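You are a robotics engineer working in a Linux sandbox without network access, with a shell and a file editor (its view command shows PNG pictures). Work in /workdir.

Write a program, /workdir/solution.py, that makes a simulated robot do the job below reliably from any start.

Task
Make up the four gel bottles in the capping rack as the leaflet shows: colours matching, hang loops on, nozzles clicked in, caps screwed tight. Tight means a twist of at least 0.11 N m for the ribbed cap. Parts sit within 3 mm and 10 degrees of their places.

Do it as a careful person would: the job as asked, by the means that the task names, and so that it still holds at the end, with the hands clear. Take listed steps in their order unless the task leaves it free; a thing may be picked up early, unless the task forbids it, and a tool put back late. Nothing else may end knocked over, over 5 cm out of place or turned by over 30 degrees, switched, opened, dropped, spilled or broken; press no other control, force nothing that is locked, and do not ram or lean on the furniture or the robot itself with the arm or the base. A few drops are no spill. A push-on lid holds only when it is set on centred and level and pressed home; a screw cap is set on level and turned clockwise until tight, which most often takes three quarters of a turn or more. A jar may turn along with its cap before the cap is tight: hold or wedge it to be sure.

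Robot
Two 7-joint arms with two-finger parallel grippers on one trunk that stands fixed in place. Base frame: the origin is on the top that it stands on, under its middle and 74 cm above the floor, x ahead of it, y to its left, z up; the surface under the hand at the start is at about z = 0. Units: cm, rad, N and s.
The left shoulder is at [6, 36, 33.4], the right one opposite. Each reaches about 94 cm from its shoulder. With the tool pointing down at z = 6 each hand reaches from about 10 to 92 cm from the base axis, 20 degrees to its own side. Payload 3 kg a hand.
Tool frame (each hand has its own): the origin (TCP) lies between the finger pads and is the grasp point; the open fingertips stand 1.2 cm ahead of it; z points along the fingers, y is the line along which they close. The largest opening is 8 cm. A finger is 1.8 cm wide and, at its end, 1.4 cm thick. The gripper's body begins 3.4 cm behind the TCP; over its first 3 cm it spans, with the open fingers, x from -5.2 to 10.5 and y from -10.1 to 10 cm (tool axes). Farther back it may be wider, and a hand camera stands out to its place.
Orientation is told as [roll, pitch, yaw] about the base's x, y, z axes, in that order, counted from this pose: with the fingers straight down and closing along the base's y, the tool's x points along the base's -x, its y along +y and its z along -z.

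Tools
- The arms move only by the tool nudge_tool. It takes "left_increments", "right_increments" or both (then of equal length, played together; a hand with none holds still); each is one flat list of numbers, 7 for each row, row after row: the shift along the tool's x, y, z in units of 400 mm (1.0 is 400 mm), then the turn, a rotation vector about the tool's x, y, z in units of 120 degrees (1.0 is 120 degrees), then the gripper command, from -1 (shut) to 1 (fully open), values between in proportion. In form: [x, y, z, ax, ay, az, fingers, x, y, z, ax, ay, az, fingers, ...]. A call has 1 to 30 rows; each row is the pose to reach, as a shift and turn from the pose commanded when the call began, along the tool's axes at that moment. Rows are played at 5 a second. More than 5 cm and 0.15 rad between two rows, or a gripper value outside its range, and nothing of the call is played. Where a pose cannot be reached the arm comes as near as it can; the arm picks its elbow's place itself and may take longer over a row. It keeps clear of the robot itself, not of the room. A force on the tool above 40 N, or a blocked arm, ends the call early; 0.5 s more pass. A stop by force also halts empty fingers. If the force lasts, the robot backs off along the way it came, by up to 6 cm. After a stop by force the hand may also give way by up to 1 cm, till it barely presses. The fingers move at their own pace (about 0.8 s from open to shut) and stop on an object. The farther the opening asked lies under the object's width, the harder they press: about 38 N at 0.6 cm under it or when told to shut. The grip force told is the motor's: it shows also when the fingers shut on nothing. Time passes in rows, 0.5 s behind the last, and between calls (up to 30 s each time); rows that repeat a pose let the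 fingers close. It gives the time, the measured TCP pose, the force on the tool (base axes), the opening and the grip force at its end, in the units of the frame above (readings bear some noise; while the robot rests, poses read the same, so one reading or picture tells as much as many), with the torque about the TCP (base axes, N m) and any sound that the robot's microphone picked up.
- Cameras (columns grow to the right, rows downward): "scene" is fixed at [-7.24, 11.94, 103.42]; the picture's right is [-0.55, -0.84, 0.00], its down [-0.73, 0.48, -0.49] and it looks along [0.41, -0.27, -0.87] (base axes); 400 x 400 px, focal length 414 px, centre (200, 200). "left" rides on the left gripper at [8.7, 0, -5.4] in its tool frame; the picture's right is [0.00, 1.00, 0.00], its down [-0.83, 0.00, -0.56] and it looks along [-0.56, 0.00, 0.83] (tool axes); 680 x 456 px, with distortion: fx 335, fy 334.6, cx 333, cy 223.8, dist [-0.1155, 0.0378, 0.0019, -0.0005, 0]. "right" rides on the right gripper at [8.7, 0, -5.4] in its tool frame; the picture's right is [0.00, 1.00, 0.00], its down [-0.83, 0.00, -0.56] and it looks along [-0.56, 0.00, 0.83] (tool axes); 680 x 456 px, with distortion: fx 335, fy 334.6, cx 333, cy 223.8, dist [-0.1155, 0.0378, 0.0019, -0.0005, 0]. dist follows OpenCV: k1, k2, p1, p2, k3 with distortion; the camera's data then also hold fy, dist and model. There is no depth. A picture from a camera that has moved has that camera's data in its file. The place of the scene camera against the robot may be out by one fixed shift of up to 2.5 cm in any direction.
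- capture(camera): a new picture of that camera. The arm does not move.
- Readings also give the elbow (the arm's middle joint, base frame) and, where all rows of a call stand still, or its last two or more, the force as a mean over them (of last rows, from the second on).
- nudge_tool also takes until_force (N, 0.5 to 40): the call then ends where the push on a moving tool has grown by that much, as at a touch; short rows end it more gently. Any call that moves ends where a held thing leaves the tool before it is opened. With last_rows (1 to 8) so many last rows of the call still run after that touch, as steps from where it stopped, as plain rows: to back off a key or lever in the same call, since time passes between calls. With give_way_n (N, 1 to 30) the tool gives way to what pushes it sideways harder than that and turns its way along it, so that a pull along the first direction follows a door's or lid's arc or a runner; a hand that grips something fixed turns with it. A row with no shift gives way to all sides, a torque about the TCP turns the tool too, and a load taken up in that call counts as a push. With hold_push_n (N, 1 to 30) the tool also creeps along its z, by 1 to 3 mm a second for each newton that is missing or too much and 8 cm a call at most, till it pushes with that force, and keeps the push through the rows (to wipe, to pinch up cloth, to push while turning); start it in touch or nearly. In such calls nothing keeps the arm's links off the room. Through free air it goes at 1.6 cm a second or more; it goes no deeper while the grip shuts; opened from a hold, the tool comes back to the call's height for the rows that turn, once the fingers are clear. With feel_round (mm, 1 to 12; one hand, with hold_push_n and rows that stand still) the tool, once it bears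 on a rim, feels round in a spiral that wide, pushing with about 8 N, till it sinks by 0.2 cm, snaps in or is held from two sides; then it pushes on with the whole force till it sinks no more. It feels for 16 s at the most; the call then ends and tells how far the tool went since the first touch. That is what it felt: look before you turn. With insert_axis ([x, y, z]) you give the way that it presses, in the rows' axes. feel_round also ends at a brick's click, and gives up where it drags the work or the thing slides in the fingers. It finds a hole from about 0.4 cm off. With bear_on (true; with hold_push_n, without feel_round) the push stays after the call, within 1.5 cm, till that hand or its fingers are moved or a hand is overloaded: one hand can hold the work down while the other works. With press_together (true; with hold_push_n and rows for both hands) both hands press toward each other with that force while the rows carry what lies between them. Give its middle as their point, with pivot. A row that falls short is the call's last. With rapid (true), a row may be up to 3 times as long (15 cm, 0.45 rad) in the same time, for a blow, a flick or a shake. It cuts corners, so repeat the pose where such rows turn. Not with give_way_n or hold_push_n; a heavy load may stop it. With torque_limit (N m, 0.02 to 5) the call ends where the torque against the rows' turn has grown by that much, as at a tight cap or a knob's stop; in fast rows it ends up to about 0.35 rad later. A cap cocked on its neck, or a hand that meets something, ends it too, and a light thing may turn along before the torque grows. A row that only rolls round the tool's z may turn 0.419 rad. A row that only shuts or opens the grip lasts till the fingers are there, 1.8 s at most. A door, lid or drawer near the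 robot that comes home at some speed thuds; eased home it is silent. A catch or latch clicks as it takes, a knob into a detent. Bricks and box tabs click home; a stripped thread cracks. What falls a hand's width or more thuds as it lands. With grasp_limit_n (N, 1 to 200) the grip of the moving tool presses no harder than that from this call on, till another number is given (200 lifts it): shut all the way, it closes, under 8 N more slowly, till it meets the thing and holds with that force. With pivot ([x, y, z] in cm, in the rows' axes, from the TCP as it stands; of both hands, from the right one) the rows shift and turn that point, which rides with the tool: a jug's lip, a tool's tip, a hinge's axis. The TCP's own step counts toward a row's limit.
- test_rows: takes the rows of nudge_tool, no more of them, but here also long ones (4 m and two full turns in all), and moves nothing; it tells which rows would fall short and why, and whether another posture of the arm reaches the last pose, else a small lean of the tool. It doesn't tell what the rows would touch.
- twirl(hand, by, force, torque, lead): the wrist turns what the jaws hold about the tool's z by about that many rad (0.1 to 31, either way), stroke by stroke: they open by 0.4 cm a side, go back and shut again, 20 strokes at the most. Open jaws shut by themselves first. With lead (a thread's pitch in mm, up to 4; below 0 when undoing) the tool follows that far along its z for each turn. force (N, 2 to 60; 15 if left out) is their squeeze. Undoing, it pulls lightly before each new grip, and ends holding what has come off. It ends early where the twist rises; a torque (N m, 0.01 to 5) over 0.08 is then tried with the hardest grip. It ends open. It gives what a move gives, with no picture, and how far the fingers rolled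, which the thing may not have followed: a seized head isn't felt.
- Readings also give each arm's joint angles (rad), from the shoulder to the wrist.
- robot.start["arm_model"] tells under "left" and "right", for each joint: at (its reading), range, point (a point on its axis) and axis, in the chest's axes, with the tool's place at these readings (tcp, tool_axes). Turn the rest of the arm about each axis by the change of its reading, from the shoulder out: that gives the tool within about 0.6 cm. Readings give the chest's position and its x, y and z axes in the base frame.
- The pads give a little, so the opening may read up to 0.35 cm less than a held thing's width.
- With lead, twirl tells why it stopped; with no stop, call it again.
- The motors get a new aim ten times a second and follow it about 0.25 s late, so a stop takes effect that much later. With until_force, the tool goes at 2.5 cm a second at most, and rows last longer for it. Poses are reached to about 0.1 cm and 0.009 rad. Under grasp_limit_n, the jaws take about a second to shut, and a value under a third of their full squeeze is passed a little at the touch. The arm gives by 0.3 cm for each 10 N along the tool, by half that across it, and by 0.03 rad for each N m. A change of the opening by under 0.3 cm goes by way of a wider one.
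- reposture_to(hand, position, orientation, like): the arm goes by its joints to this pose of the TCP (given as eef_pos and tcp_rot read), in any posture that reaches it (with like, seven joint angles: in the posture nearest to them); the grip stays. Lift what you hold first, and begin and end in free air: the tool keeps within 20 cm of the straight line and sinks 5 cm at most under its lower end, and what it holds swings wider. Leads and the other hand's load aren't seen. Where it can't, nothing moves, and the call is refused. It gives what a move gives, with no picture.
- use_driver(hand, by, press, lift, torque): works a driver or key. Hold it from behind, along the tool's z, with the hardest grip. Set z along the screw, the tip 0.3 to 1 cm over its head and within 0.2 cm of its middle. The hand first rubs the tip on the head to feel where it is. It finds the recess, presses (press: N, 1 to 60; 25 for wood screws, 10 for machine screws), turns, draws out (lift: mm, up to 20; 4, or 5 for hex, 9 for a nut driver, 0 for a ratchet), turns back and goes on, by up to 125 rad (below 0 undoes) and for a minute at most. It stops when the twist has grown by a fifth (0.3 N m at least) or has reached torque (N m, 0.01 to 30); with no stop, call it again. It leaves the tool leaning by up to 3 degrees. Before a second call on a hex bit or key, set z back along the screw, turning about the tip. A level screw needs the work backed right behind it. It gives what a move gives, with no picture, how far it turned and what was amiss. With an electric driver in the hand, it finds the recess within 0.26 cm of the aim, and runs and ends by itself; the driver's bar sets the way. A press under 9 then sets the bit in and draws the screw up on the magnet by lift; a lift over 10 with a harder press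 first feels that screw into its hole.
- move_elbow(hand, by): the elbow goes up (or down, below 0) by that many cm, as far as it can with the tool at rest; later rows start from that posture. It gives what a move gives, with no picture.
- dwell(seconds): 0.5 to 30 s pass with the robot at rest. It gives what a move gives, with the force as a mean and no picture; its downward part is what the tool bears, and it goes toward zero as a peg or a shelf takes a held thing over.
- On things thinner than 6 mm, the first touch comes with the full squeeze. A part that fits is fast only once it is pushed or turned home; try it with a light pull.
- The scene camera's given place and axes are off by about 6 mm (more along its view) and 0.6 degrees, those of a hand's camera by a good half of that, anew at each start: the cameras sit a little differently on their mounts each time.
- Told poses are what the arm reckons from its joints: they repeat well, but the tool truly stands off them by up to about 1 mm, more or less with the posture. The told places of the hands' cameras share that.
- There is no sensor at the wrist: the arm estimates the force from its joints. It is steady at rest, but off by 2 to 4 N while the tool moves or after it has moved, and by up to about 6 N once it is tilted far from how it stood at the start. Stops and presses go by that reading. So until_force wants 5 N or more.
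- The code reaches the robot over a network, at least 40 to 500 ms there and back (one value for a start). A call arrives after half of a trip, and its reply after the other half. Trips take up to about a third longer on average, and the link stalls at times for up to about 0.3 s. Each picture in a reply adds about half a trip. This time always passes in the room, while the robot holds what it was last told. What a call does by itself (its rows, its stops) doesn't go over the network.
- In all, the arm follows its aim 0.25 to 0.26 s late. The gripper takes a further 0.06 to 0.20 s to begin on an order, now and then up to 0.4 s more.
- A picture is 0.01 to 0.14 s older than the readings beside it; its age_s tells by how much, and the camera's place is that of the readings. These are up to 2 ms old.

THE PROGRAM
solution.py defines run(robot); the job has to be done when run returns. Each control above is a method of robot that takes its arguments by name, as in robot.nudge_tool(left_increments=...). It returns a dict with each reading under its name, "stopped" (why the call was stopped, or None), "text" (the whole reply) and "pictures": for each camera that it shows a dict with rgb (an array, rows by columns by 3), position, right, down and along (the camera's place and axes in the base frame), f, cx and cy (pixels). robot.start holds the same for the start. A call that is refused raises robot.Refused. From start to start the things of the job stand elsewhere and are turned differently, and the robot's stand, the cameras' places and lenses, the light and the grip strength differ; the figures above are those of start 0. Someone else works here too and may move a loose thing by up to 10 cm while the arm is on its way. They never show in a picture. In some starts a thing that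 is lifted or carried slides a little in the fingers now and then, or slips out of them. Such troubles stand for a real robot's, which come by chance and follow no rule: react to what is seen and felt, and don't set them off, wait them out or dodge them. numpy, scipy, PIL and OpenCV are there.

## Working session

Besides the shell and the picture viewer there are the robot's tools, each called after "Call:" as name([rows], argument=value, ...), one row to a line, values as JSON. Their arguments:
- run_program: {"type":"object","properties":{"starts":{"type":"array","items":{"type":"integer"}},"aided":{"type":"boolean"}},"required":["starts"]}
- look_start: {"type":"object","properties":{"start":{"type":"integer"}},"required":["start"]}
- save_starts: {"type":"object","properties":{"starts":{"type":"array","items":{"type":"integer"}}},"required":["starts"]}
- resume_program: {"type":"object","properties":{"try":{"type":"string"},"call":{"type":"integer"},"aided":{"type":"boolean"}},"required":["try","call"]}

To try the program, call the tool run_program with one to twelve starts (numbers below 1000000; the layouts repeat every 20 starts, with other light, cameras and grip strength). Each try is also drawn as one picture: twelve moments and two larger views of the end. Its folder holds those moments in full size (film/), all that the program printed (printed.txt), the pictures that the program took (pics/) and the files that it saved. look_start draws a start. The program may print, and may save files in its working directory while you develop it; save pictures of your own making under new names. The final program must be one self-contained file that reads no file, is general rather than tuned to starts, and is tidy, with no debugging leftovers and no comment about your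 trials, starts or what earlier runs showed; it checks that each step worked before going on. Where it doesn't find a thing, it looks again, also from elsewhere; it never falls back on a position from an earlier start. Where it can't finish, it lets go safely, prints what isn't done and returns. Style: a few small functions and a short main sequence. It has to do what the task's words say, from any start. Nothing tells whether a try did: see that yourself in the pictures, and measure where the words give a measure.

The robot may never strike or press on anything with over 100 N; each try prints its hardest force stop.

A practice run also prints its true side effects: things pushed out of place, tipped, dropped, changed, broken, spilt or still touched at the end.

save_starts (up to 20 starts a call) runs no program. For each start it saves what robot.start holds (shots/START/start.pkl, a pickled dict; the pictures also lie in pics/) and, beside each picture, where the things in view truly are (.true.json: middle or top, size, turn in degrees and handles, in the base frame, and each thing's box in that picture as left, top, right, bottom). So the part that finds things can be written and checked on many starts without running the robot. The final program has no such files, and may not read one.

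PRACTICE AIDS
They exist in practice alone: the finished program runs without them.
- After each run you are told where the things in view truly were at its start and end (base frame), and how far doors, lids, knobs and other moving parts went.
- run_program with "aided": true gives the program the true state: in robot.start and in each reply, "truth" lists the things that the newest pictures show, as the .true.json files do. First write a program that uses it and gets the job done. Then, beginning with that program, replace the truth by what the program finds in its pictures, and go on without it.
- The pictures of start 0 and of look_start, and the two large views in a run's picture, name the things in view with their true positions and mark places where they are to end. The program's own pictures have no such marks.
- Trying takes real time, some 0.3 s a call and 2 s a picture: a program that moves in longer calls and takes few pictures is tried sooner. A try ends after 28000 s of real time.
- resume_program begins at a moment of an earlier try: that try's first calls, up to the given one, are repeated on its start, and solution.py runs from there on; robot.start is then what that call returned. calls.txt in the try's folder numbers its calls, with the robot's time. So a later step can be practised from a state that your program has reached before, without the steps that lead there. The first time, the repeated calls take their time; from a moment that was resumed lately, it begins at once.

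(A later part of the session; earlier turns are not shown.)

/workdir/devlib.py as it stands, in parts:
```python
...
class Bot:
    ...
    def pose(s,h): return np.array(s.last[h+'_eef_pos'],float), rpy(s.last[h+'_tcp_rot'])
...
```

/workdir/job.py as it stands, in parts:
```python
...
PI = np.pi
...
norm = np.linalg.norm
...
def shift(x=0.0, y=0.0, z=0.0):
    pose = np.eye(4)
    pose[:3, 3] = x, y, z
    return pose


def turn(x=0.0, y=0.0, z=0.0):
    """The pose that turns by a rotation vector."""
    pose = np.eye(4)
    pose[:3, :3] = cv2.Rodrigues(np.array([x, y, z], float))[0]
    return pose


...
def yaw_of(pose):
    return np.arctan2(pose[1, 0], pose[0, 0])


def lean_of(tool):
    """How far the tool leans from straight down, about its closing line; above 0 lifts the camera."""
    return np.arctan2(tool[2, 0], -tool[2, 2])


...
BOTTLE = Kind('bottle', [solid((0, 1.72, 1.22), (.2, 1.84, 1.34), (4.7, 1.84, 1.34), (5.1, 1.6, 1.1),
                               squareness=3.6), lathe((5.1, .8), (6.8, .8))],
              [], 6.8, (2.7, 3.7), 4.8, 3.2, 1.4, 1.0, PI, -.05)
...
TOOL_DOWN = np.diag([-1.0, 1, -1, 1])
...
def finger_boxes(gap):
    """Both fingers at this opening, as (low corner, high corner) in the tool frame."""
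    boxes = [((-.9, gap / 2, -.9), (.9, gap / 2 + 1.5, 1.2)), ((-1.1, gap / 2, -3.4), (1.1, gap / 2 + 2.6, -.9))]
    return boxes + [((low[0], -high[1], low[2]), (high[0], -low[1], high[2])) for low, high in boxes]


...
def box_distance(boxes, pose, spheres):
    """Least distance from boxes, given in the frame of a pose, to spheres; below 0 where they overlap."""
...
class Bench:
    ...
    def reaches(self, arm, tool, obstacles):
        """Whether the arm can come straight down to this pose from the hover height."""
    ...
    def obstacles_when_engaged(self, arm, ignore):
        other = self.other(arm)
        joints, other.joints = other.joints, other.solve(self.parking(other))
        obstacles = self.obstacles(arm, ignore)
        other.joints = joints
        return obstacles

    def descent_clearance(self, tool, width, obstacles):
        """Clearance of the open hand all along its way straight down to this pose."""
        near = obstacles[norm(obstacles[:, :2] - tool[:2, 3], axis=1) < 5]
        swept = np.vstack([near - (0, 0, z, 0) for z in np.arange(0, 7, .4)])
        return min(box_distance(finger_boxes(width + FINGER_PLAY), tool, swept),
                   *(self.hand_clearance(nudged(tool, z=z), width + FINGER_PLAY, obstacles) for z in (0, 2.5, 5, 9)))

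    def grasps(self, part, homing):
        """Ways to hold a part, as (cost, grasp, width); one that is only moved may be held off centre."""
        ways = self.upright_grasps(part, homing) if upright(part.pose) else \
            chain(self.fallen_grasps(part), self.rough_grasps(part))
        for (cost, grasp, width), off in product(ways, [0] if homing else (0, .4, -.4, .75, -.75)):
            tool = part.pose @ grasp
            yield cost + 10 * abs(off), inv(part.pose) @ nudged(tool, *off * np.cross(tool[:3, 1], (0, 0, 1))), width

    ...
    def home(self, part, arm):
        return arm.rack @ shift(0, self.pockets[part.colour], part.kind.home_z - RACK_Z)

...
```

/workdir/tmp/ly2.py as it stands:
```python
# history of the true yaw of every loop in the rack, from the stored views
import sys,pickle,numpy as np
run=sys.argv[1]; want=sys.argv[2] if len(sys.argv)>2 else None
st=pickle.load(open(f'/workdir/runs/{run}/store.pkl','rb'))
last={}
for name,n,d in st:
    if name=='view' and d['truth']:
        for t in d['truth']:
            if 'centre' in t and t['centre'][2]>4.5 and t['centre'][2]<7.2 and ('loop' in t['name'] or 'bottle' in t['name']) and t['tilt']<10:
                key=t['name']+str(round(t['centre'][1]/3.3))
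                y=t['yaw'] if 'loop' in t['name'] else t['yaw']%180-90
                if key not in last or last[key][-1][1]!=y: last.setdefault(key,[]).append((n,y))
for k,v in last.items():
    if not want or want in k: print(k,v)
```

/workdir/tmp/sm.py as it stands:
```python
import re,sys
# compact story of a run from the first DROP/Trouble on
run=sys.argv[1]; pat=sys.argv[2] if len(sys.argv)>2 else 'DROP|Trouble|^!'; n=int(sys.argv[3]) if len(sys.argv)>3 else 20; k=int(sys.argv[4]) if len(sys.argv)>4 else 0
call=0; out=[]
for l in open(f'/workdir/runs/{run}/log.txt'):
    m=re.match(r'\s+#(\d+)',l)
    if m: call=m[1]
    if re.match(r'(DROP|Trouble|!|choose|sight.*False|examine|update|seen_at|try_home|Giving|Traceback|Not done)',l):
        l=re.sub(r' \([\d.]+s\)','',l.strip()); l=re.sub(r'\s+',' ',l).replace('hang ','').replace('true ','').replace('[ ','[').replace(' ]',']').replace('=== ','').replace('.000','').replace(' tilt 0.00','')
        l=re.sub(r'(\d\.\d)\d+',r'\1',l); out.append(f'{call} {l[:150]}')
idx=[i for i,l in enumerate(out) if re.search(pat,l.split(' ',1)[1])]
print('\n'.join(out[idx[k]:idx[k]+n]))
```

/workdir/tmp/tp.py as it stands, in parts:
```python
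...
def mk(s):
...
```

Call:
run_program(starts=[139,153,159,138,135,131,132,122,124,125], aided=true)

```text
start 139: the program ran to its end; ended at 860 s after 410 calls; force stops 0; side effects: none; picture: runs/049_start139/film.png
truly, at the start (base frame, cm): open mint bottle middle [15.4, 4.5, 4.0], turned 75.0 degrees; hang loop middle [25.7, -19.1, 1.6], turned 0.0 degrees; open lemon bottle middle [41.1, 39.4, 4.0], turned 166.0 degrees; hang loop middle [32.2, -19.1, 1.6], turned 0.0 degrees; open rose bottle middle [26.1, 45.8, 4.0], turned 125.0 degrees; hang loop middle [31.2, -12.1, 1.6], turned 0.0 degrees; open lavender bottle middle [22.9, 33.7, 4.0], turned -20.0 degrees; hang loop middle [24.7, -12.1, 1.6], turned 0.0 degrees; dropper nozzle middle [45.8, 13.4, 1.6], turned 146.0 degrees; ribbed cap middle [36.5, -24.3, 2.1], turned -164.0 degrees; ribbed cap middle [40.3, 14.4, 2.1], turned 85.0 degrees; ribbed cap middle [21.7, -26.2, 2.1], turned -127.0 degrees; ribbed cap middle [42.0, 8.9, 2.1], turned 12.0 degrees; bottling leaflet middle [59.8, 11.1, 13.3], turned -91.0 degrees; black work mat middle [30.9, 8.4, 1.0], turned -90.0 degrees
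truly, at the end (base frame, cm): open mint bottle middle [25.4, 18.3, 4.8], turned 86.0 degrees; hang loop middle [26.2, 18.3, 6.8], turned -2.0 degrees; open lemon bottle middle [25.4, 11.7, 4.8], turned 85.0 degrees; hang loop middle [26.1, 11.7, 6.8], turned -3.0 degrees; open rose bottle middle [25.4, 5.1, 4.8], turned 86.0 degrees; hang loop middle [26.1, 5.1, 6.8], turned -2.0 degrees; open lavender bottle middle [25.4, -1.5, 4.8], turned -94.0 degrees; hang loop middle [26.1, -1.5, 6.8], turned -2.0 degrees; ribbed cap middle [25.4, 18.3, 8.4], turned -13.0 degrees; ribbed cap middle [25.4, 11.7, 8.4], turned -113.0 degrees; ribbed cap middle [25.4, 5.1, 8.4], turned 144.0 degrees; ribbed cap middle [25.4, -1.5, 8.4], turned 179.0 degrees
Not done: nothing

start 153: the program ran to its end; ended at 989 s after 418 calls; force stops 0; side effects: none; picture: runs/049_start153/film.png
truly, at the start (base frame, cm): open mint bottle middle [20.0, 10.0, 4.0], turned 93.0 degrees; hang loop middle [30.7, -34.1, 1.6], turned 0.0 degrees; open lemon bottle middle [27.9, 28.6, 4.0], turned -32.0 degrees; hang loop middle [37.2, -34.1, 1.6], turned 0.0 degrees; open rose bottle middle [20.1, -5.6, 4.0], turned 28.0 degrees; hang loop middle [36.2, -27.1, 1.6], turned 0.0 degrees; open lavender bottle middle [41.3, 3.0, 4.0], turned -20.0 degrees; hang loop middle [29.7, -27.1, 1.6], turned 0.0 degrees; dropper nozzle middle [46.3, -38.0, 1.6], turned 62.0 degrees; ribbed cap middle [37.5, -23.1, 2.1], turned 18.0 degrees; dropper nozzle middle [45.1, 11.3, 1.6], turned 46.0 degrees; ribbed cap middle [22.5, -13.0, 2.1], turned -92.0 degrees; dropper nozzle middle [41.3, 12.8, 1.6], turned 52.0 degrees; ribbed cap middle [40.0, -13.9, 2.1], turned 41.0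 degrees; dropper nozzle middle [40.7, 30.2, 1.6], turned 39.0 degrees; ribbed cap middle [23.9, -27.5, 2.1], turned 91.0 degrees
truly, at the end (base frame, cm): open mint bottle middle [30.4, 3.3, 4.8], turned 86.0 degrees; hang loop middle [31.2, 3.3, 6.8], turned -3.0 degrees; open lemon bottle middle [30.4, -3.2, 4.8], turned 85.0 degrees; hang loop middle [31.2, -3.3, 6.8], turned -4.0 degrees; open rose bottle middle [30.4, -9.9, 4.8], turned -95.0 degrees; hang loop middle [31.1, -9.9, 6.8], turned 1.0 degrees; open lavender bottle middle [30.4, -16.5, 4.8], turned -94.0 degrees; hang loop middle [31.1, -16.5, 6.8], turned -1.0 degrees; ribbed cap middle [30.4, 3.3, 8.4], turned 78.0 degrees; ribbed cap middle [30.4, -3.2, 8.4], turned 76.0 degrees; ribbed cap middle [30.4, -9.9, 8.4], turned 60.0 degrees; ribbed cap middle [30.4, -16.5, 8.4], turned -11.0 degrees
Trouble with the pink hang loop: stopped in row 5 (left hand): the held thing left the tool; the commanded pose is now the measured one
Not done: nothing

start 159: the program ran to its end; ended at 793 s after 375 calls; force stops 0; side effects: none; picture: runs/049_start159/film.png
truly, at the start (base frame, cm): open mint bottle middle [15.4, 4.5, 4.0], turned 75.0 degrees; open lemon bottle middle [41.1, 39.4, 4.0], turned 166.0 degrees; open rose bottle middle [26.1, 45.8, 4.0], turned 125.0 degrees; open lavender bottle middle [22.9, 33.7, 4.0], turned -20.0 degrees; dropper nozzle middle [45.8, 13.4, 1.6], turned 146.0 degrees; ribbed cap middle [36.5, -24.3, 2.1], turned -164.0 degrees; ribbed cap middle [40.3, 14.4, 2.1], turned 85.0 degrees; ribbed cap middle [21.7, -26.2, 2.1], turned -127.0 degrees; ribbed cap middle [42.0, 8.9, 2.1], turned 12.0 degrees; bottling leaflet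 middle [59.8, 11.1, 13.3], turned -91.0 degrees
truly, at the end (base frame, cm): open mint bottle middle [25.4, 18.3, 4.8], turned 86.0 degrees; hang loop middle [26.2, 18.3, 6.8], turned 1.0 degrees; open lemon bottle middle [25.4, 11.7, 4.8], turned 84.0 degrees; hang loop middle [26.2, 11.7, 6.8], turned -2.0 degrees; open rose bottle middle [25.4, 5.1, 4.8], turned 87.0 degrees; hang loop middle [26.2, 5.0, 6.8], turned -1.0 degrees; open lavender bottle middle [25.4, -1.5, 4.8], turned -92.0 degrees; hang loop middle [26.1, -1.5, 6.8], turned 1.0 degrees; ribbed cap middle [25.4, 18.3, 8.4], turned 2.0 degrees; ribbed cap middle [25.4, 11.7, 8.4], turned -167.0 degrees; ribbed cap middle [25.4, 5.1, 8.4], turned 145.0 degrees; ribbed cap middle [25.4, -1.5, 8.4], turned -178.0 degrees
Not done: nothing

start 138: the program ran to its end; ended at 919 s after 469 calls; force stops 1, the hardest at 40 N; side effects: none; picture: runs/049_start138/film.png
truly, at the start (base frame, cm): open mint bottle middle [43.5, 20.1, 4.0], turned -103.0 degrees; hang loop middle [25.7, -24.1, 1.6], turned 0.0 degrees; open lemon bottle middle [36.1, 30.9, 4.0], turned -109.0 degrees; hang loop middle [32.2, -24.1, 1.6], turned 0.0 degrees; open rose bottle middle [43.7, 4.1, 4.0], turned 117.0 degrees; hang loop middle [31.2, -17.1, 1.6], turned 0.0 degrees; open lavender bottle middle [29.8, 36.5, 4.0], turned -94.0 degrees; hang loop middle [24.7, -17.1, 1.6], turned 0.0 degrees; dropper nozzle middle [24.5, -13.2, 1.6], turned 154.0 degrees; ribbed cap middle [36.6, 7.9, 2.1], turned 75.0 degrees; dropper nozzle middle [25.7, 24.1, 1.6], turned 127.0 degrees; ribbed cap middle [18.0, -0.6, 2.1], turned 153.0 degrees; dropper nozzle middle [43.9, 11.3, 1.6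], turned 61.0 degrees; ribbed cap middle [43.8, -21.3, 2.1], turned 17.0 degrees; dropper nozzle middle [35.5, 24.1, 1.6], turned 38.0 degrees; ribbed cap middle [44.4, -2.3, 2.1], turned -13.0 degrees
truly, at the end (base frame, cm): open mint bottle middle [25.4, 13.3, 4.8], turned -87.0 degrees; hang loop middle [26.1, 13.3, 6.8], turned 4.0 degrees; open lemon bottle middle [25.5, 6.8, 4.8], turned 91.0 degrees; hang loop middle [26.2, 6.8, 6.8], turned 2.0 degrees; open rose bottle middle [25.4, 0.1, 4.8], turned 91.0 degrees; hang loop middle [26.2, 0.2, 6.8], turned 5.0 degrees; open lavender bottle middle [25.5, -6.5, 4.8], turned -91.0 degrees; hang loop middle [26.2, -6.4, 6.8], turned 2.0 degrees; dropper nozzle middle [20.8, -6.3, 1.3], turned 178.0 degrees; ribbed cap middle [36.6, 7.9, 2.1], turned 75.0 degrees; dropper nozzle middle [25.5, 6.8, 8.6], turned -99.0 degrees; ribbed cap middle [37.0, -8.5, 2.1], turned 153.0 degrees; dropper nozzle middle [25.4, 0.1, 8.6], turned -118.0 degrees; ribbed cap middle [43.8, -21.3, 2.1], turned 17.0 degrees; dropper nozzle middle [25.5, -6.5, 8.6], turned -140.0 degrees; ribbed cap middle [44.4, -2.3, 2.1], turned -13.0 degrees
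Trouble with the green bottle: stopped (right hand): the held thing left the tool; the commanded pose is now the measured one
Trouble with the yellow bottle: stopped (right hand): the held thing left the tool; the commanded pose is now the measured one
Trouble with the green nozzle: stopped (left hand): the held thing left the tool; the commanded pose is now the measured one
Trouble with the green nozzle: the fingers did not get down to the green nozzle
Trouble with the green nozzle: the fingers did not get down to the green nozzle
Trouble with the green nozzle: the fingers did not get down to the green nozzle
Trouble with the green nozzle: the fingers did not get down to the green nozzle
Trouble with the green nozzle: the fingers did not get down to the green nozzle
Trouble with the green nozzle: the fingers did not get down to the green nozzle
Trouble with the green nozzle: the fingers did not get down to the green nozzle
Trouble with the green nozzle: stopped in row 3 (left hand): the force on the tool passed its limit at 40 N (the readings are from after the stop); the commanded pose is now the measured one
Trouble with the green nozzle: the fingers did not get down to the green nozzle
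Giving up: not every nozzle is in its place
Not done: green nozzle, green cap, yellow cap, pink cap, purple cap

start 135: the program ran to its end; ended at 874 s after 400 calls; force stops 0; side effects: none; picture: runs/049_start135/film.png
truly, at the start (base frame, cm): open mint bottle middle [21.8, 14.8, 4.0], turned 32.0 degrees; hang loop middle [30.7, -14.1, 1.6], turned 0.0 degrees; open lemon bottle middle [39.5, 44.0, 4.0], turned -60.0 degrees; hang loop middle [37.2, -14.1, 1.6], turned 0.0 degrees; open rose bottle middle [33.9, 32.9, 4.0], turned 111.0 degrees; hang loop middle [36.2, -7.1, 1.6], turned 0.0 degrees; open lavender bottle middle [51.3, 19.4, 4.0], turned 83.0 degrees; hang loop middle [29.7, -7.1, 1.6], turned 0.0 degrees; dropper nozzle middle [48.0, 25.1, 1.6], turned 75.0 degrees; ribbed cap middle [21.2, 0.6, 2.1], turned 82.0 degrees; dropper nozzle middle [41.8, 15.7, 1.6], turned -134.0 degrees; ribbed cap middle [48.4, -6.8, 2.1], turned 54.0 degrees; dropper nozzle middle [46.8, 11.9, 1.6], turned 84.0 degrees; ribbed cap middle [39.7, 8.6, 2.1], turned 62.0 degrees; dropper nozzle middle [24.7, 45.9, 1.6], turned -123.0 degrees; ribbed cap middle [21.3, 25.6, 2.1], turned -115.0 degrees
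truly, at the end (base frame, cm): open mint bottle middle [30.4, 23.3, 4.8], turned 89.0 degrees; hang loop middle [31.1, 23.5, 6.8], turned 8.0 degrees; open lemon bottle middle [30.4, 16.7, 4.8], turned -94.0 degrees; hang loop middle [31.1, 16.7, 6.8], turned 0.0 degrees; open rose bottle middle [30.4, 10.1, 4.8], turned 87.0 degrees; hang loop middle [31.2, 10.0, 6.8], turned -3.0 degrees; open lavender bottle middle [30.4, 3.5, 4.8], turned 85.0 degrees; hang loop middle [31.2, 3.5, 6.8], turned -3.0 degrees; dropper nozzle middle [30.4, 23.3, 8.6], turned -105.0 degrees; ribbed cap middle [30.4, 23.3, 8.4], turned -110.0 degrees; dropper nozzle middle [30.4, 16.7, 8.6], turned -109.0 degrees; ribbed cap middle [30.4, 16.7, 8.4], turned -140.0 degrees; dropper nozzle middle [30.4, 10.1, 8.6], turned -104.0 degrees; ribbed cap middle [30.4, 10.1, 8.4], turned 59.0 degrees; dropper nozzle middle [30.4, 3.5, 8.7], turned -130.0 degrees; ribbed cap middle [30.4, 3.5, 8.4], turned -71.0 degrees
Not done: nothing

start 131: the program ran to its end; ended at 891 s after 400 calls; force stops 0; side effects: none; picture: runs/049_start131/film.png
truly, at the start (base frame, cm): open mint bottle middle [15.0, 24.4, 4.0], turned -23.0 degrees; hang loop middle [25.7, -29.1, 1.6], turned 0.0 degrees; open lemon bottle middle [35.3, 21.1, 4.0], turned -172.0 degrees; hang loop middle [32.2, -29.1, 1.6], turned 0.0 degrees; open rose bottle middle [17.4, 12.4, 4.0], turned -4.0 degrees; hang loop middle [31.2, -22.1, 1.6], turned 0.0 degrees; open lavender bottle middle [41.7, 26.0, 4.0], turned -10.0 degrees; hang loop middle [24.7, -22.1, 1.6], turned 0.0 degrees; ribbed cap middle [46.3, -8.5, 2.1], turned 103.0 degrees; dropper nozzle middle [22.3, 29.6, 1.6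], turned 56.0 degrees; ribbed cap middle [34.6, -34.1, 2.1], turned -27.0 degrees; dropper nozzle middle [27.3, 23.0, 1.6], turned 166.0 degrees; ribbed cap middle [19.3, -28.9, 2.1], turned 170.0 degrees; ribbed cap middle [42.0, -24.5, 2.1], turned -51.0 degrees; bottling leaflet middle [58.9, -1.6, 13.3], turned -90.0 degrees; black work mat middle [30.9, -1.6, 1.0], turned -90.0 degrees
truly, at the end (base frame, cm): open mint bottle middle [25.4, 8.3, 4.8], turned 86.0 degrees; hang loop middle [26.2, 8.3, 6.8], turned -2.0 degrees; open lemon bottle middle [25.4, 1.7, 4.8], turned -94.0 degrees; hang loop middle [26.1, 1.7, 6.8], turned -1.0 degrees; open rose bottle middle [25.4, -4.9, 4.8], turned 88.0 degrees; hang loop middle [26.2, -4.8, 6.8], turned 5.0 degrees; open lavender bottle middle [25.4, -11.5, 4.8], turned -96.0 degrees; hang loop middle [26.1, -11.4, 6.8], turned 1.0 degrees; ribbed cap middle [25.4, 8.3, 8.4], turned -87.0 degrees; ribbed cap middle [25.4, 1.7, 8.4], turned 138.0 degrees; ribbed cap middle [25.4, -4.9, 8.4], turned -3.0 degrees; ribbed cap middle [25.4, -11.5, 8.4], turned 116.0 degrees
Not done: nothing

start 132: the program ran to its end; ended at 915 s after 422 calls; force stops 0; side effects: none; picture: runs/049_start132/film.png
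truly, at the start (base frame, cm): open mint bottle middle [41.0, 30.8, 4.0], turned -41.0 degrees; hang loop middle [25.7, -29.1, 1.6], turned 0.0 degrees; open lemon bottle middle [40.2, 4.0, 4.0], turned -153.0 degrees; hang loop middle [32.2, -29.1, 1.6], turned 0.0 degrees; open rose bottle middle [17.4, 10.7, 4.0], turned 65.0 degrees; hang loop middle [31.2, -22.1, 1.6], turned 0.0 degrees; open lavender bottle middle [24.5, 30.0, 4.0], turned -87.0 degrees; hang loop middle [24.7, -22.1, 1.6], turned 0.0 degrees; dropper nozzle middle [42.6, -30.7, 1.6], turned -7.0 degrees; ribbed cap middle [45.8, -0.1, 2.1], turned -134.0 degrees; dropper nozzle middle [31.6, -1.5, 1.6], turned -104.0 degrees; ribbed cap middle [18.5, -0.1, 2.1], turned 133.0 degrees; ribbed cap middle [32.6, 5.5, 2.1], turned 143.0 degrees; bottling leaflet middle [59.7, -0.9, 13.3], turned -91.0 degrees; black work mat middle [30.9, -1.6, 1.0], turned -90.0 degrees
truly, at the end (base frame, cm): open mint bottle middle [25.4, 8.3, 4.8], turned -93.0 degrees; hang loop middle [26.1, 8.3, 6.8], turned -3.0 degrees; open lemon bottle middle [25.4, 1.7, 4.8], turned -95.0 degrees; hang loop middle [26.1, 1.8, 6.8], turned 4.0 degrees; open rose bottle middle [25.4, -4.9, 4.8], turned 87.0 degrees; hang loop middle [26.1, -4.9, 6.8], turned 0.0 degrees; open lavender bottle middle [25.4, -11.5, 4.8], turned -95.0 degrees; hang loop middle [26.1, -11.5, 6.8], turned 0.0 degrees; ribbed cap middle [25.4, 8.3, 8.4], turned 28.0 degrees; ribbed cap middle [25.4, 1.7, 8.4], turned -71.0 degrees; dropper nozzle middle [25.4, -4.9, 8.6], turned -117.0 degrees; ribbed cap middle [25.4, -4.9, 8.4], turned 138.0 degrees; ribbed cap middle [25.4, -11.5, 8.4], turned 128.0 degrees
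Trouble with the purple bottle: stopped (right hand): the held thing left the tool; the commanded pose is now the measured one
Not done: nothing

start 122: the program ran to its end; ended at 994 s after 453 calls; force stops 0; side effects: none; picture: runs/049_start122/film.png
truly, at the start (base frame, cm): open mint bottle middle [39.1, 33.4, 4.0], turned 151.0 degrees; hang loop middle [25.7, -29.1, 1.6], turned 0.0 degrees; open lemon bottle middle [39.7, 24.6, 4.0], turned -72.0 degrees; hang loop middle [32.2, -29.1, 1.6], turned 0.0 degrees; open rose bottle middle [16.2, -6.6, 4.0], turned -164.0 degrees; hang loop middle [31.2, -22.1, 1.6], turned 0.0 degrees; open lavender bottle middle [22.1, 33.2, 4.0], turned -16.0 degrees; hang loop middle [24.7, -22.1, 1.6], turned 0.0 degrees; dropper nozzle middle [37.9, -25.3, 1.6], turned 147.0 degrees; ribbed cap middle [17.9, -20.3, 2.1], turned 160.0 degrees; dropper nozzle middle [20.8, 24.8, 1.6], turned -156.0 degrees; ribbed cap middle [44.3, -3.4, 2.1], turned 134.0 degrees; ribbed cap middle [44.2, -7.9, 2.1], turned -12.0 degrees; ribbed cap middle [16.6, 6.1, 2.1], turned -123.0 degrees; bottling leaflet middle [59.6, -1.9, 13.3], turned -91.0 degrees; black work mat middle [30.9, -1.6, 1.0], turned -90.0 degrees
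truly, at the end (base frame, cm): open mint bottle middle [25.4, 8.3, 4.8], turned 85.0 degrees; hang loop middle [26.1, 8.3, 6.8], turned -1.0 degrees; open lemon bottle middle [25.4, 1.7, 4.8], turned -95.0 degrees; hang loop middle [26.1, 1.7, 6.8], turned -2.0 degrees; open rose bottle middle [25.4, -4.9, 4.8], turned -93.0 degrees; hang loop middle [26.1, -4.9, 6.8], turned 4.0 degrees; open lavender bottle middle [25.4, -11.5, 4.8], turned 86.0 degrees; hang loop middle [26.2, -11.4, 6.8], turned 2.0 degrees; ribbed cap middle [25.4, 8.3, 8.4], turned 147.0 degrees; ribbed cap middle [25.4, 1.7, 8.4], turned -60.0 degrees; ribbed cap middle [25.4, -4.9, 8.4], turned 112.0 degrees; ribbed cap middle [25.4, -11.5, 8.4], turned 59.0 degrees
Trouble with the purple bottle: stopped (left hand): the held thing left the tool; the commanded pose is now the measured one
Trouble with the yellow nozzle: stopped in row 5 (right hand): the held thing left the tool; the commanded pose is now the measured one
Not done: nothing

start 124: the program ran to its end; ended at 1172 s after 532 calls; force stops 0; side effects: none; picture: runs/049_start124/film.png
truly, at the start (base frame, cm): open mint bottle middle [20.1, -9.8, 4.0], turned -84.0 degrees; hang loop middle [30.7, -34.1, 1.6], turned 0.0 degrees; open lemon bottle middle [22.0, -2.3, 4.0], turned -63.0 degrees; hang loop middle [37.2, -34.1, 1.6], turned 0.0 degrees; open rose bottle middle [45.3, -9.7, 4.0], turned 61.0 degrees; hang loop middle [36.2, -27.1, 1.6], turned 0.0 degrees; open lavender bottle middle [36.4, 11.7, 4.0], turned -64.0 degrees; hang loop middle [29.7, -27.1, 1.6], turned 0.0 degrees; dropper nozzle middle [50.6, -23.9, 1.6], turned -53.0 degrees; ribbed cap middle [47.2, -17.1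, 2.1], turned 96.0 degrees; dropper nozzle middle [23.5, 8.0, 1.6], turned 30.0 degrees; ribbed cap middle [28.0, -38.7, 2.1], turned -105.0 degrees; dropper nozzle middle [40.7, -1.2, 1.6], turned 70.0 degrees; ribbed cap middle [41.9, 3.0, 2.1], turned -138.0 degrees; dropper nozzle middle [48.7, 17.3, 1.6], turned 94.0 degrees; ribbed cap middle [24.5, -34.2, 2.1], turned 124.0 degrees
truly, at the end (base frame, cm): open mint bottle middle [30.4, 3.3, 4.8], turned -94.0 degrees; hang loop middle [31.2, 3.3, 6.8], turned 3.0 degrees; open lemon bottle middle [30.4, -3.3, 4.8], turned -92.0 degrees; hang loop middle [31.1, -3.2, 6.8], turned 1.0 degrees; open rose bottle middle [30.4, -9.9, 4.8], turned -94.0 degrees; hang loop middle [31.1, -9.9, 6.8], turned -2.0 degrees; open lavender bottle middle [30.4, -16.5, 4.8], turned -94.0 degrees; hang loop middle [31.1, -16.5, 6.8], turned 1.0 degrees; ribbed cap middle [30.4, 3.3, 8.4], turned -95.0 degrees; ribbed cap middle [30.4, -3.3, 8.4], turned 46.0 degrees; ribbed cap middle [30.4, -9.9, 8.4], turned -122.0 degrees; ribbed cap middle [30.4, -16.5, 8.4], turned 126.0 degrees
Trouble with the green bottle: stopped (left hand): the held thing left the tool; the commanded pose is now the measured one
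Trouble with the yellow hang loop: the yellow hang loop has tipped in the fingers
Trouble with the yellow hang loop: stopped (right hand): the held thing left the tool; the commanded pose is now the measured one
Not done: nothing

start 125: the program ran to its end; ended at 818 s after 386 calls; force stops 0; side effects: none; picture: runs/049_start125/film.png
truly, at the start (base frame, cm): open mint bottle middle [46.8, 0.4, 4.0], turned -75.0 degrees; hang loop middle [30.7, -34.1, 1.6], turned 0.0 degrees; open lemon bottle middle [19.1, 15.1, 4.0], turned -121.0 degrees; hang loop middle [37.2, -34.1, 1.6], turned 0.0 degrees; open rose bottle middle [40.2, 0.2, 4.0], turned -134.0 degrees; hang loop middle [36.2, -27.1, 1.6], turned 0.0 degrees; open lavender bottle middle [32.3, 25.5, 4.0], turned 140.0 degrees; hang loop middle [29.7, -27.1, 1.6], turned 0.0 degrees; dropper nozzle middle [21.5, 6.7, 1.6], turned 120.0 degrees; ribbed cap middle [23.2, -1.3, 2.1], turned -9.0 degrees; dropper nozzle middle [48.8, -26.1, 1.6], turned -148.0 degrees; ribbed cap middle [36.9, 10.8, 2.1], turned 40.0 degrees; dropper nozzle middle [22.6, 22.5, 1.6], turned -176.0 degrees; ribbed cap middle [46.5, -15.2, 2.1], turned 131.0 degrees; dropper nozzle middle [31.7, 30.3, 1.6], turned 36.0 degrees; ribbed cap middle [49.7, 12.9, 2.1], turned -68.0 degrees
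truly, at the end (base frame, cm): open mint bottle middle [30.4, 3.3, 4.8], turned -93.0 degrees; hang loop middle [31.1, 3.3, 6.8], turned -1.0 degrees; open lemon bottle middle [30.4, -3.3, 4.8], turned -93.0 degrees; hang loop middle [31.2, -3.3, 6.8], turned 0.0 degrees; open rose bottle middle [30.4, -9.9, 4.8], turned 85.0 degrees; hang loop middle [31.2, -10.0, 6.8], turned -4.0 degrees; open lavender bottle middle [30.4, -16.5, 4.8], turned 85.0 degrees; hang loop middle [31.2, -16.4, 6.8], turned -2.0 degrees; ribbed cap middle [30.4, 3.3, 8.4], turned 143.0 degrees; ribbed cap middle [30.4, -3.3, 8.4], turned -149.0 degrees; ribbed cap middle [30.4, -9.9, 8.4], turned -64.0 degrees; ribbed cap middle [30.4, -16.5, 8.4], turned 97.0 degrees
Not done: nothing
```

```bash
cd /workdir; python3 tmp/sm.py 049_start138 'choose.*green nozzle' 44 | cut -c1-200; echo; python3 tmp/ly2.py 049_start135 | cut -c1-300
```

```text
308 choose: green nozzle left cost 2.8 lean -9 homing True
320 Trouble with the green nozzle: stopped (left hand): the held thing left the tool; the commanded pose is now the measured one
323 update: green nozzle [20.6 -7.2 1.3] yaw 86.0 zz 0 | [20.8, -6.3, 1.3] yaw 178.0 tilt 90
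331 examine: green nozzle [20.7 -7.2 1.3] yaw 88.0 zz 0 axis [0.0 1. 0.] | [20.8, -6.3, 1.3] yaw 178.0 tilt 90
331 choose: green nozzle left cost 31.8 lean 17 homing False
338 Trouble with the green nozzle: the fingers did not get down to the green nozzle
347 examine: green nozzle [20.7 -7.2 1.3] yaw 88.0 zz 0 axis [0.0 1. 0.] | [20.8, -6.3, 1.3] yaw 178.0 tilt 90
347 choose: green nozzle left cost 35.8 lean 17 homing False
353 Trouble with the green nozzle: the fingers did not get down to the green nozzle
362 examine: green nozzle [20.7 -7.2 1.3] yaw 88.1 zz 0 axis [0.0 1. 0.] | [20.8, -6.3, 1.3] yaw 178.0 tilt 90
362 choose: green nozzle left cost 38.7 lean 17 homing False
368 Trouble with the green nozzle: the fingers did not get down to the green nozzle
377 examine: green nozzle [20.7 -7.2 1.3] yaw 87.7 zz 0 axis [0.0 1. 0.] | [20.8, -6.3, 1.3] yaw 178.0 tilt 90
377 choose: green nozzle left cost 40.8 lean 17 homing False
383 Trouble with the green nozzle: the fingers did not get down to the green nozzle
392 examine: green nozzle [20.7 -7.2 1.3] yaw 88.1 zz 0 axis [0.0 1. 0.] | [20.8, -6.3, 1.3] yaw 178.0 tilt 90
392 choose: green nozzle left cost 43.6 lean 17 homing False
398 Trouble with the green nozzle: the fingers did not get down to the green nozzle
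407 examine: green nozzle [20.7 -7.2 1.3] yaw 88.0 zz 0 axis [0.0 1. 0.] | [20.8, -6.3, 1.3] yaw 178.0 tilt 90
407 choose: green nozzle left cost 45.8 lean 17 homing False
413 Trouble with the green nozzle: the fingers did not get down to the green nozzle
422 examine: green nozzle [20.7 -7.2 1.3] yaw 88.1 zz 0 axis [0.0 1. 0.] | [20.8, -6.3, 1.3] yaw 178.0 tilt 90
422 choose: green nozzle left cost 48.6 lean 17 homing False
428 Trouble with the green nozzle: the fingers did not get down to the green nozzle
437 examine: green nozzle [20.7 -7.2 1.3] yaw 88.5 zz 0 axis [0.0 1. 0.] | [20.8, -6.3, 1.3] yaw 178.0 tilt 90
437 choose: green nozzle left cost 50.8 lean 17 homing False
443 Trouble with the green nozzle: stopped in row 3 (left hand): the force on the tool passed its limit at 40 N (the readings are from after the stop); th
452 examine: green nozzle [20.7 -7.2 1.3] yaw 88.1 zz 0 axis [0.0 1. 0.] | [20.8, -6.3, 1.3] yaw 178.0 tilt 90
452 choose: green nozzle left cost 53.6 lean 17 homing False
458 Trouble with the green nozzle: the fingers did not get down to the green nozzle
467 examine: green nozzle [20.7 -7.2 1.3] yaw 87.9 zz 0 axis [0.0 1. 0.] | [20.8, -6.3, 1.3] yaw 178.0 tilt 90
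467 Giving up: not every nozzle is in its place
469 Not done: green nozzle, green cap, yellow cap, pink cap, purple cap

open mint bottle7 [(53, 0.0), (191, -1.0), (368, 0.0), (373, -1.0)]
open rose bottle3 [(69, 1.0), (349, -3.0)]
open lemon bottle5 [(87, 1.0), (310, -4.0)]
open lavender bottle1 [(104, 2.0), (169, 1.0), (397, -5.0)]
hang loop5 [(125, 5.0), (310, 0.0)]
hang loop3 [(147, 2.0), (349, -3.0)]
hang loop1 [(169, 4.0), (272, 3.0), (392, 4.0), (397, -3.0)]
hang loop7 [(191, 6.0), (251, 9.0), (373, 8.0)]
```

```bash
cd /workdir; awk '/#318 /,/#339 /' runs/049_start138/log.txt | grep -v "lag" | cut -c1-200 | head -50; grep -A1 -B3 "did not get down" runs/049_start138/log.txt | grep "#.*until_force" | cut -c1-140;  awk '/#441 /,/#444 /' runs/049_start138/log.txt | cut -c1-200; ls runs/049_start138 runs/049_start138/pics | head -30
```

```text
  #318 t542.5 nudge_ l [24.57, -13.14, 2.64] rot[0.001, -0.152, 1.574] F[-0.1, -1.0, 0.4] gap 1.32 {'grasp_limit_n': 32}  
  #319 t544.1 nudge_ l [24.52, -13.12, 14.03] rot[0.001, -0.152, 1.574] F[0.5, 0.1, -0.9] gap 1.32   
  #320 t544.9 repost l [24.55, -13.09, 14.01] rot[0.001, -0.152, 1.574] F[1.4, 0.5, -0.9] gap 0.0  STOP stopped (left hand): the held thing left the tool; the commanded pose is now the measured  ['hea
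Trouble with the green nozzle: stopped (left hand): the held thing left the tool; the commanded pose is now the measured one
  #321 t546.1 nudge_ l [24.56, -13.12, 14.05] rot[0.001, -0.152, 1.574] F[1.4, 0.3, -0.7] gap 2.6   
  #322 t552.6 repost l [28.75, -13.11, 31.64] rot[-0.002, 0.592, 0.0] F[-0.2, -0.6, -2.1] gap 2.6   
  #323 capture left
update (0.0s): green nozzle [20.61 -7.26  1.35] yaw 86.0 zz 0.000 | true [20.8, -6.3, 1.3] yaw 178.0 tilt 90
  #324 t559.5 repost l [20.62, -6.27, 14.1] rot[0.002, 0.002, 1.499] F[0.3, -0.8, 0.0] gap 2.6   
  #325 capture left
  #326 t562.8 repost l [20.74, -6.22, 7.05] rot[-0.002, 0.002, -3.138] F[1.3, -0.8, 1.1] gap 2.6   
  #327 capture left
  #328 t565.9 repost l [20.76, -6.22, 14.09] rot[0.0, -0.002, -1.567] F[0.0, -1.1, -1.1] gap 2.6   
  #329 capture left
  #330 t569.0 repost l [20.7, -6.21, 7.13] rot[0.002, 0.004, -0.068] F[0.7, -0.8, 0.0] gap 2.6   
  #331 capture left
examine (3.7s): green nozzle [20.74 -7.22  1.35] yaw 88.0 zz 0.000 axis [0.03 1.   0.  ] | true [20.8, -6.3, 1.3] yaw 178.0 tilt 90
choose (9.5s): === green nozzle left cost 31.8 lean 17 homing False tilt 0.00
  #332 t582.8 nudge_ l [20.7, -6.21, 7.13] rot[0.0, 0.004, -0.068] F[0.6, -0.1, 0.4] gap 3.1   
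  #333 t586.9 repost l [20.78, -6.27, 12.48] rot[0.0, 0.302, -3.14] F[-0.2, 1.1, -0.2] gap 3.1   
  #334 capture left
refine (0.0s): nozzle [20.75 -7.25  1.35] yaw 89.2 zz 0.000 share 0.71 | true [20.8, -6.3, 1.3] yaw 178.0 tilt 90
  #335 t587.9 nudge_ l [20.76, -6.28, 11.93] rot[0.0, 0.302, -3.121] F[0.6, 1.1, 1.1] gap 3.1   
  #336 t591.7 nudge_ l [20.77, -6.27, 4.4] rot[0.002, 0.302, -3.121] F[0.8, 0.2, 1.3] gap 3.1 {'until_force': 8}  
  #337 capture left
sight (0.3s): green nozzle True
  #338 t593.0 nudge_ l [20.79, -6.37, 4.1] rot[0.002, 0.302, -3.122] F[-0.4, 0.7, 2.0] gap 3.1 {'until_force': 8} STOP stopped in row 3 (left hand): the force on the tool changed by as much as was ask
Trouble with the green nozzle: the fingers did not get down to the green nozzle
  #339 t594.4 nudge_ l [20.76, -6.25, 14.04] rot[0.002, 0.3, -3.123] F[0.3, 0.2, 0.1] gap 3.1   
  #338 t593.0 nudge_ l [20.79, -6.37, 4.1] rot[0.002, 0.302, -3.122] F[-0.4, 0.7, 2.0] gap 3.1 {'until_force': 8} STOP stopped in row 3 (lef
  #353 t630.4 nudge_ l [20.81, -6.24, 4.12] rot[0.0, 0.302, -3.133] F[0.5, -0.1, 0.1] gap 3.1 {'until_force': 8} STOP stopped in row 3 (left
  #368 t668.8 nudge_ l [21.24, -6.3, 4.25] rot[0.0, 0.3, -3.142] F[0.4, 0.3, 1.0] gap 3.1 {'until_force': 8} STOP stopped in row 3 (left han
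  #383 t706.1 nudge_ l [20.8, -6.31, 4.07] rot[0.002, 0.3, -3.133] F[-0.1, 0.2, 0.9] gap 3.1 {'until_force': 8} STOP stopped in row 3 (left 
  #398 t745.0 nudge_ l [21.16, -6.27, 4.21] rot[-0.002, 0.302, 3.138] F[0.6, 0.1, 1.3] gap 3.1 {'until_force': 8} STOP stopped in row 3 (lef
  #413 t782.7 nudge_ l [20.81, -6.3, 4.12] rot[0.0, 0.302, -3.129] F[0.1, 1.3, 3.3] gap 3.08 {'until_force': 8} STOP stopped in row 3 (left 
  #428 t820.4 nudge_ l [21.18, -6.26, 4.22] rot[0.002, 0.304, -3.129] F[-1.5, -0.1, 1.9] gap 3.1 {'until_force': 8} STOP stopped in row 3 (l
  #458 t895.9 nudge_ l [21.25, -6.23, 4.23] rot[0.002, 0.3, -3.14] F[-0.4, -0.2, 1.9] gap 3.1 {'until_force': 8} STOP stopped in row 2 (left
  #441 t857.0 nudge_ l [20.82, -6.24, 4.4] rot[0.0, 0.3, -3.134] F[0.7, -0.8, 1.1] gap 3.1 {'until_force': 8}  
      lag [ 0.   -0.01  0.  ]
  #442 capture left
sight (0.3s): green nozzle True
  #443 t858.2 nudge_ l [20.86, -6.28, 4.12] rot[0.0, 0.3, -3.134] F[0.3, 0.2, 0.7] gap 3.1 {'until_force': 8} STOP stopped in row 3 (left hand): the force on the tool passed its limit at 40 N (the rea
      lag [ 0.04 -0.05  1.92]
Trouble with the green nozzle: stopped in row 3 (left hand): the force on the tool passed its limit at 40 N (the readings are from after the stop); the commanded pose is now the measured one
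  #444 t859.6 nudge_ l [20.82, -6.22, 13.97] rot[-0.002, 0.299, -3.134] F[1.4, -0.1, -0.8] gap 3.1   
runs/049_start138:
calls.txt
film
film.png
log.txt
pics
printed.txt
solution.py
store.pkl

runs/049_start138/pics:
000_left.json
000_left.png
000_right.json
000_right.png
000_scene.json
000_scene.png
003_right.json
003_right.png
006_right.json
006_right.png
008_right.json
008_right.png
010_right.json
010_right.png
013_right.json
013_right.png
015_right.json
015_right.png
019_left.json
```

```bash
cd /workdir; awk '/#186 /,/#197 /' runs/049_start135/log.txt | grep -v "lag" | cut -c1-200 | head -30;  awk '/#244 /,/#256 /' runs/049_start135/log.txt | grep -v lag | cut -c1-200; cat tmp/pv.py | head -40
```

```text
  #186 t328.3 nudge_ l [30.14, 23.26, 8.48] rot[0.0, 0.307, 0.055] F[0.0, 0.3, 2.6] gap 2.32 {'until_force': 8}  
  #187 t329.5 nudge_ l [30.34, 23.3, 8.2] rot[0.0, 0.311, 0.057] F[0.9, 0.4, 1.8] gap 2.32 {'until_force': 8}  
  #188 t330.9 nudge_ l [30.34, 23.29, 8.08] rot[0.0, 0.311, 0.057] F[0.0, -0.2, 3.3] gap 2.32 {'until_force': 7} STOP stopped in row 3 (left hand): the force on the tool changed by as much as was aske
try_home (0.3s): green hang loop True short 0.76 at [30.35 23.31  6.59] yaw 2.9 zz 1.000 | true [31.2, 23.4, 7.6] yaw 4.0 tilt 2
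  #189 t332.3 nudge_ l [30.34, 23.29, 8.08] rot[0.0, 0.311, 0.056] F[0.2, 0.0, 2.0] gap 3.54   
  #190 t333.8 nudge_ l [30.26, 23.33, 14.02] rot[0.0, 0.307, 0.058] F[1.2, 0.0, 1.8] gap 3.54   
  #191 capture left
seen_at_home (0.2s): green hang loop True | true [31.1, 23.3, 6.8] yaw 6.0 tilt 0
  #192 t335.9 repost l [36.54, 23.63, 12.54] rot[0.003, 0.005, 0.045] F[1.1, -0.5, 1.5] gap 3.54   
  #193 capture left
refine (0.0s): hang loop [30.37 23.19  6.59] yaw 6.3 zz 1.000 share 0.85 | true [31.1, 23.3, 6.8] yaw 6.0 tilt 0
choose (2.0s): === pink nozzle left cost 0.0 lean 0 homing True tilt 0.00
  #194 t340.1 nudge_ l [36.54, 23.63, 12.53] rot[0.0, 0.0, 0.045] F[0.4, 0.1, 0.9] gap 2.64   
  #195 t342.1 repost l [51.81, 11.98, 12.5] rot[0.004, -0.002, 0.005] F[1.2, -0.2, 0.9] gap 2.64   
  #196 capture left
update (0.1s): yellow cap None
refine (0.0s): nozzle [46.76 11.88  0.6 ] yaw 0.0 zz 1.000 share 0.68 | true [46.8, 11.9, 1.6] yaw 84.0 tilt 0
  #197 t344.1 nudge_ l [46.76, 11.84, 11.97] rot[0.003, -0.003, -0.003] F[0.2, 0.3, 0.7] gap 2.64   
  #244 t431.5 nudge_ r [30.39, 23.34, 11.17] rot[-0.002, 0.002, -3.142] F[1.3, -1.3, 0.9] gap 1.36   
  #245 capture right
fit_held (0.1s): nozzle d [0.   0.   0.11] rot [ 0. -0. -0.] share 0.58 pose [30.36 23.34  9.32] yaw 180.0 zz 1.000 | true [30.3, 23.3, 10.3] yaw -105.0 tilt 1
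  #246 t433.9 nudge_ r [30.36, 23.34, 10.25] rot[-0.002, 0.002, -3.142] F[0.2, 0.1, 1.2] gap 1.36 {'until_force': 8}  
  #247 t436.5 nudge_ r [30.42, 23.36, 9.71] rot[-0.002, 0.002, -3.142] F[-2.1, -0.9, -0.1] gap 1.36 {'until_force': 7} STOP stopped in row 9 (right hand): the force on the tool changed by as much as w
  #248 t439.0 nudge_ r [30.47, 23.44, 9.47] rot[-0.002, 0.002, -3.142] F[-0.5, -1.5, 2.8] gap 1.36 {'until_force': 12} STOP stopped in row 9 (right hand): the force on the tool changed by as much as w
try_home (0.2s): green nozzle True short 0.02 at [30.37 23.37  7.59] yaw -179.9 zz 1.000 | true [30.4, 23.4, 8.6] yaw -105.0 tilt 1
  #249 t440.4 nudge_ r [30.44, 23.34, 9.46] rot[-0.002, 0.002, -3.142] F[-0.5, -0.8, 1.5] gap 2.55   
  #250 t441.6 nudge_ r [30.47, 23.29, 13.98] rot[0.0, 0.002, -3.142] F[0.5, 0.7, -0.5] gap 2.55   
  #251 capture right
seen_at_home (0.1s): green nozzle True | true [30.3, 23.3, 8.6] yaw -105.0 tilt 0
choose (0.7s): === purple nozzle left cost 8.2 lean 34 homing True tilt 0.00
  #252 t446.7 repost r [43.97, -31.06, 32.03] rot[-0.002, -0.004, 0.0] F[0.7, 1.6, 0.5] gap 2.55   
  #253 t449.9 repost r [31.94, -35.03, 53.03] rot[-0.005, 0.001, 1.569] F[-0.2, 0.5, 1.9] gap 2.55   
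  #254 t452.8 repost l [28.68, 45.95, 12.51] rot[0.004, 0.6, 0.002] F[0.4, 1.7, 3.4] gap 2.64   
  #255 capture left
refine (0.0s): nozzle [24.62 45.92  0.6 ] yaw 0.0 zz 1.000 share 0.76 | true [24.7, 45.9, 1.6] yaw -123.0 tilt 0
  #256 t454.5 nudge_ l [24.6, 45.9, 12.06] rot[0.002, 0.599, 0.0] F[0.3, 0.4, 3.0] gap 2.64   
# helpers for the pictures of an unaided run
from ov import *
import json,glob,os
def pics(run):
    out=[]
    for f in sorted(glob.glob(f'/workdir/runs/{run}/pics/*.png')):
        if 'scene' in f or os.path.basename(f).startswith('000'): continue
        d=json.load(open(f[:-4]+'.json')); d['file']=f; out.append(d)
    return out
def view(d):
    p=dict(d); p['rgb']=cv2.imread(d['file'])[:,:,::-1].copy()
    cam=shift(*p['position']); cam[:3,:3]=np.c_[p['right'],p['down'],p['along']]
    m=shift(8.7,0,-5.4); m[:3,:3]=np.c_[[0,1,0],[-.83,0,-.56],[-.56,0,.83]]
    return View(p,cam@inv(m),3.5,np.zeros(6))
def name(d): return os.path.basename(d['file'])[:5]
if __name__=='__main__':
    lo,hi=int(sys.argv[2]),int(sys.argv[3])
    print(' | '.join(f"{name(d)} {view(d).tool[:3,3].round().astype(int)}" for d in pics(sys.argv[1]) if lo<=int(name(d)[:3])<=hi))
```

```bash
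cd /workdir/tmp; cat > p7.py <<'EOF'
from tp import *
b=mk(18); b.upset=True
for p in b.parts[:8]:
    p.pose=b.home(p,b.arms[0])@turn(z=PI/2*(p.kind is BOTTLE)); p.done=True
for p in b.parts[9:12]: p.pose=b.home(p,b.arms[0]); p.done=True
b.parts[13].pose=shift(37,-8.5,.6)
n=b.parts[8]; n.pose=shift(20.74,-7.22,1.35)@turn(z=np.radians(88))@turn(y=PI/2)
res=[]
for arm in b.arms:
    ob=b.obstacles_when_engaged(arm,[n])
    for c,g,w in b.grasps(n,False):
        t=n.pose@g; room=b.descent_clearance(t,w,ob)
        near=ob[norm(ob[:,:2]-t[:2,3],axis=1)<5]; swept=np.vstack([near-(0,0,z,0) for z in np.arange(0,7,.4)])
        res.append((round(room,2),round(box_distance(finger_boxes(w+1.1),t,swept),2),arm.side,round(c,1),t[:3,3].round(1),round(np.degrees(yaw_of(t@TOOL_DOWN))),round(lean_of(t),2),round(w,1),room>-.6 and b.reaches(arm,t,ob)))
res.sort(key=lambda r:-r[0])
for r in res[:30]: print(*r)
EOF
python3 p7.py
```

```text
0.79 0.79 right 32.7 [20.  -6.2  2.2] 0 -0.3 2.0 False
0.79 0.79 left 32.7 [20.  -6.2  2.2] 0 -0.3 2.0 False
0.45 0.45 right 29.2 [20.4 -6.2  2.2] 0 -0.3 2.0 False
0.45 0.45 left 29.2 [20.4 -6.2  2.2] 0 -0.3 2.0 False
0.11 0.11 right 25.2 [20.8 -6.2  2.2] 0 -0.3 2.0 False
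0.11 0.11 left 25.2 [20.8 -6.2  2.2] 0 -0.3 2.0 False
-0.14 0.11 right 25.2 [20.8 -6.2  2.2] 180 0.3 2.0 False
-0.14 0.11 left 25.2 [20.8 -6.2  2.2] 180 0.3 2.0 True
-0.27 -0.27 right 29.2 [21.2 -6.2  2.2] 0 -0.3 2.0 False
-0.27 -0.27 right 29.2 [21.2 -6.2  2.2] 180 0.3 2.0 False
-0.27 -0.27 left 29.2 [21.2 -6.2  2.2] 0 -0.3 2.0 False
-0.27 -0.27 left 29.2 [21.2 -6.2  2.2] 180 0.3 2.0 True
-0.36 -0.22 right 31.5 [20.2 -6.7  2.2] -150 -0.0 2.1 False
-0.36 -0.22 left 31.5 [20.2 -6.7  2.2] -150 -0.0 2.1 False
-0.38 -0.38 right 32.7 [20.4 -6.9  2.2] 60 -0.3 1.8 False
-0.38 -0.38 left 32.7 [20.4 -6.9  2.2] 60 -0.3 1.8 False
-0.39 -0.38 right 29.2 [20.6 -6.6  2.2] 60 -0.3 1.8 False
-0.39 -0.38 left 29.2 [20.6 -6.6  2.2] 60 -0.3 1.8 False
-0.43 -0.22 right 31.5 [20.2 -6.7  2.2] 30 0.0 2.1 False
-0.43 -0.43 right 32.7 [20.2 -6.7  2.2] 30 -0.3 2.1 False
-0.43 -0.43 right 32.7 [20.2 -6.7  2.2] -150 0.3 2.1 False
-0.43 -0.22 left 31.5 [20.2 -6.7  2.2] 30 0.0 2.1 False
-0.43 -0.43 left 32.7 [20.2 -6.7  2.2] 30 -0.3 2.1 False
-0.43 -0.43 left 32.7 [20.2 -6.7  2.2] -150 0.3 2.1 False
-0.49 -0.49 right 32.7 [21.5 -6.2  2.2] 0 -0.3 2.0 False
-0.49 -0.49 right 32.7 [21.5 -6.2  2.2] 180 0.3 2.0 False
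-0.49 -0.49 left 32.7 [21.5 -6.2  2.2] 0 -0.3 2.0 False
-0.49 -0.49 left 32.7 [21.5 -6.2  2.2] 180 0.3 2.0 True
-0.5 -0.43 right 28.0 [21.2 -6.1  2.2] 30 0.0 2.1 False
-0.5 -0.43 right 28.0 [21.2 -6.1  2.2] -150 -0.0 2.1 False
```

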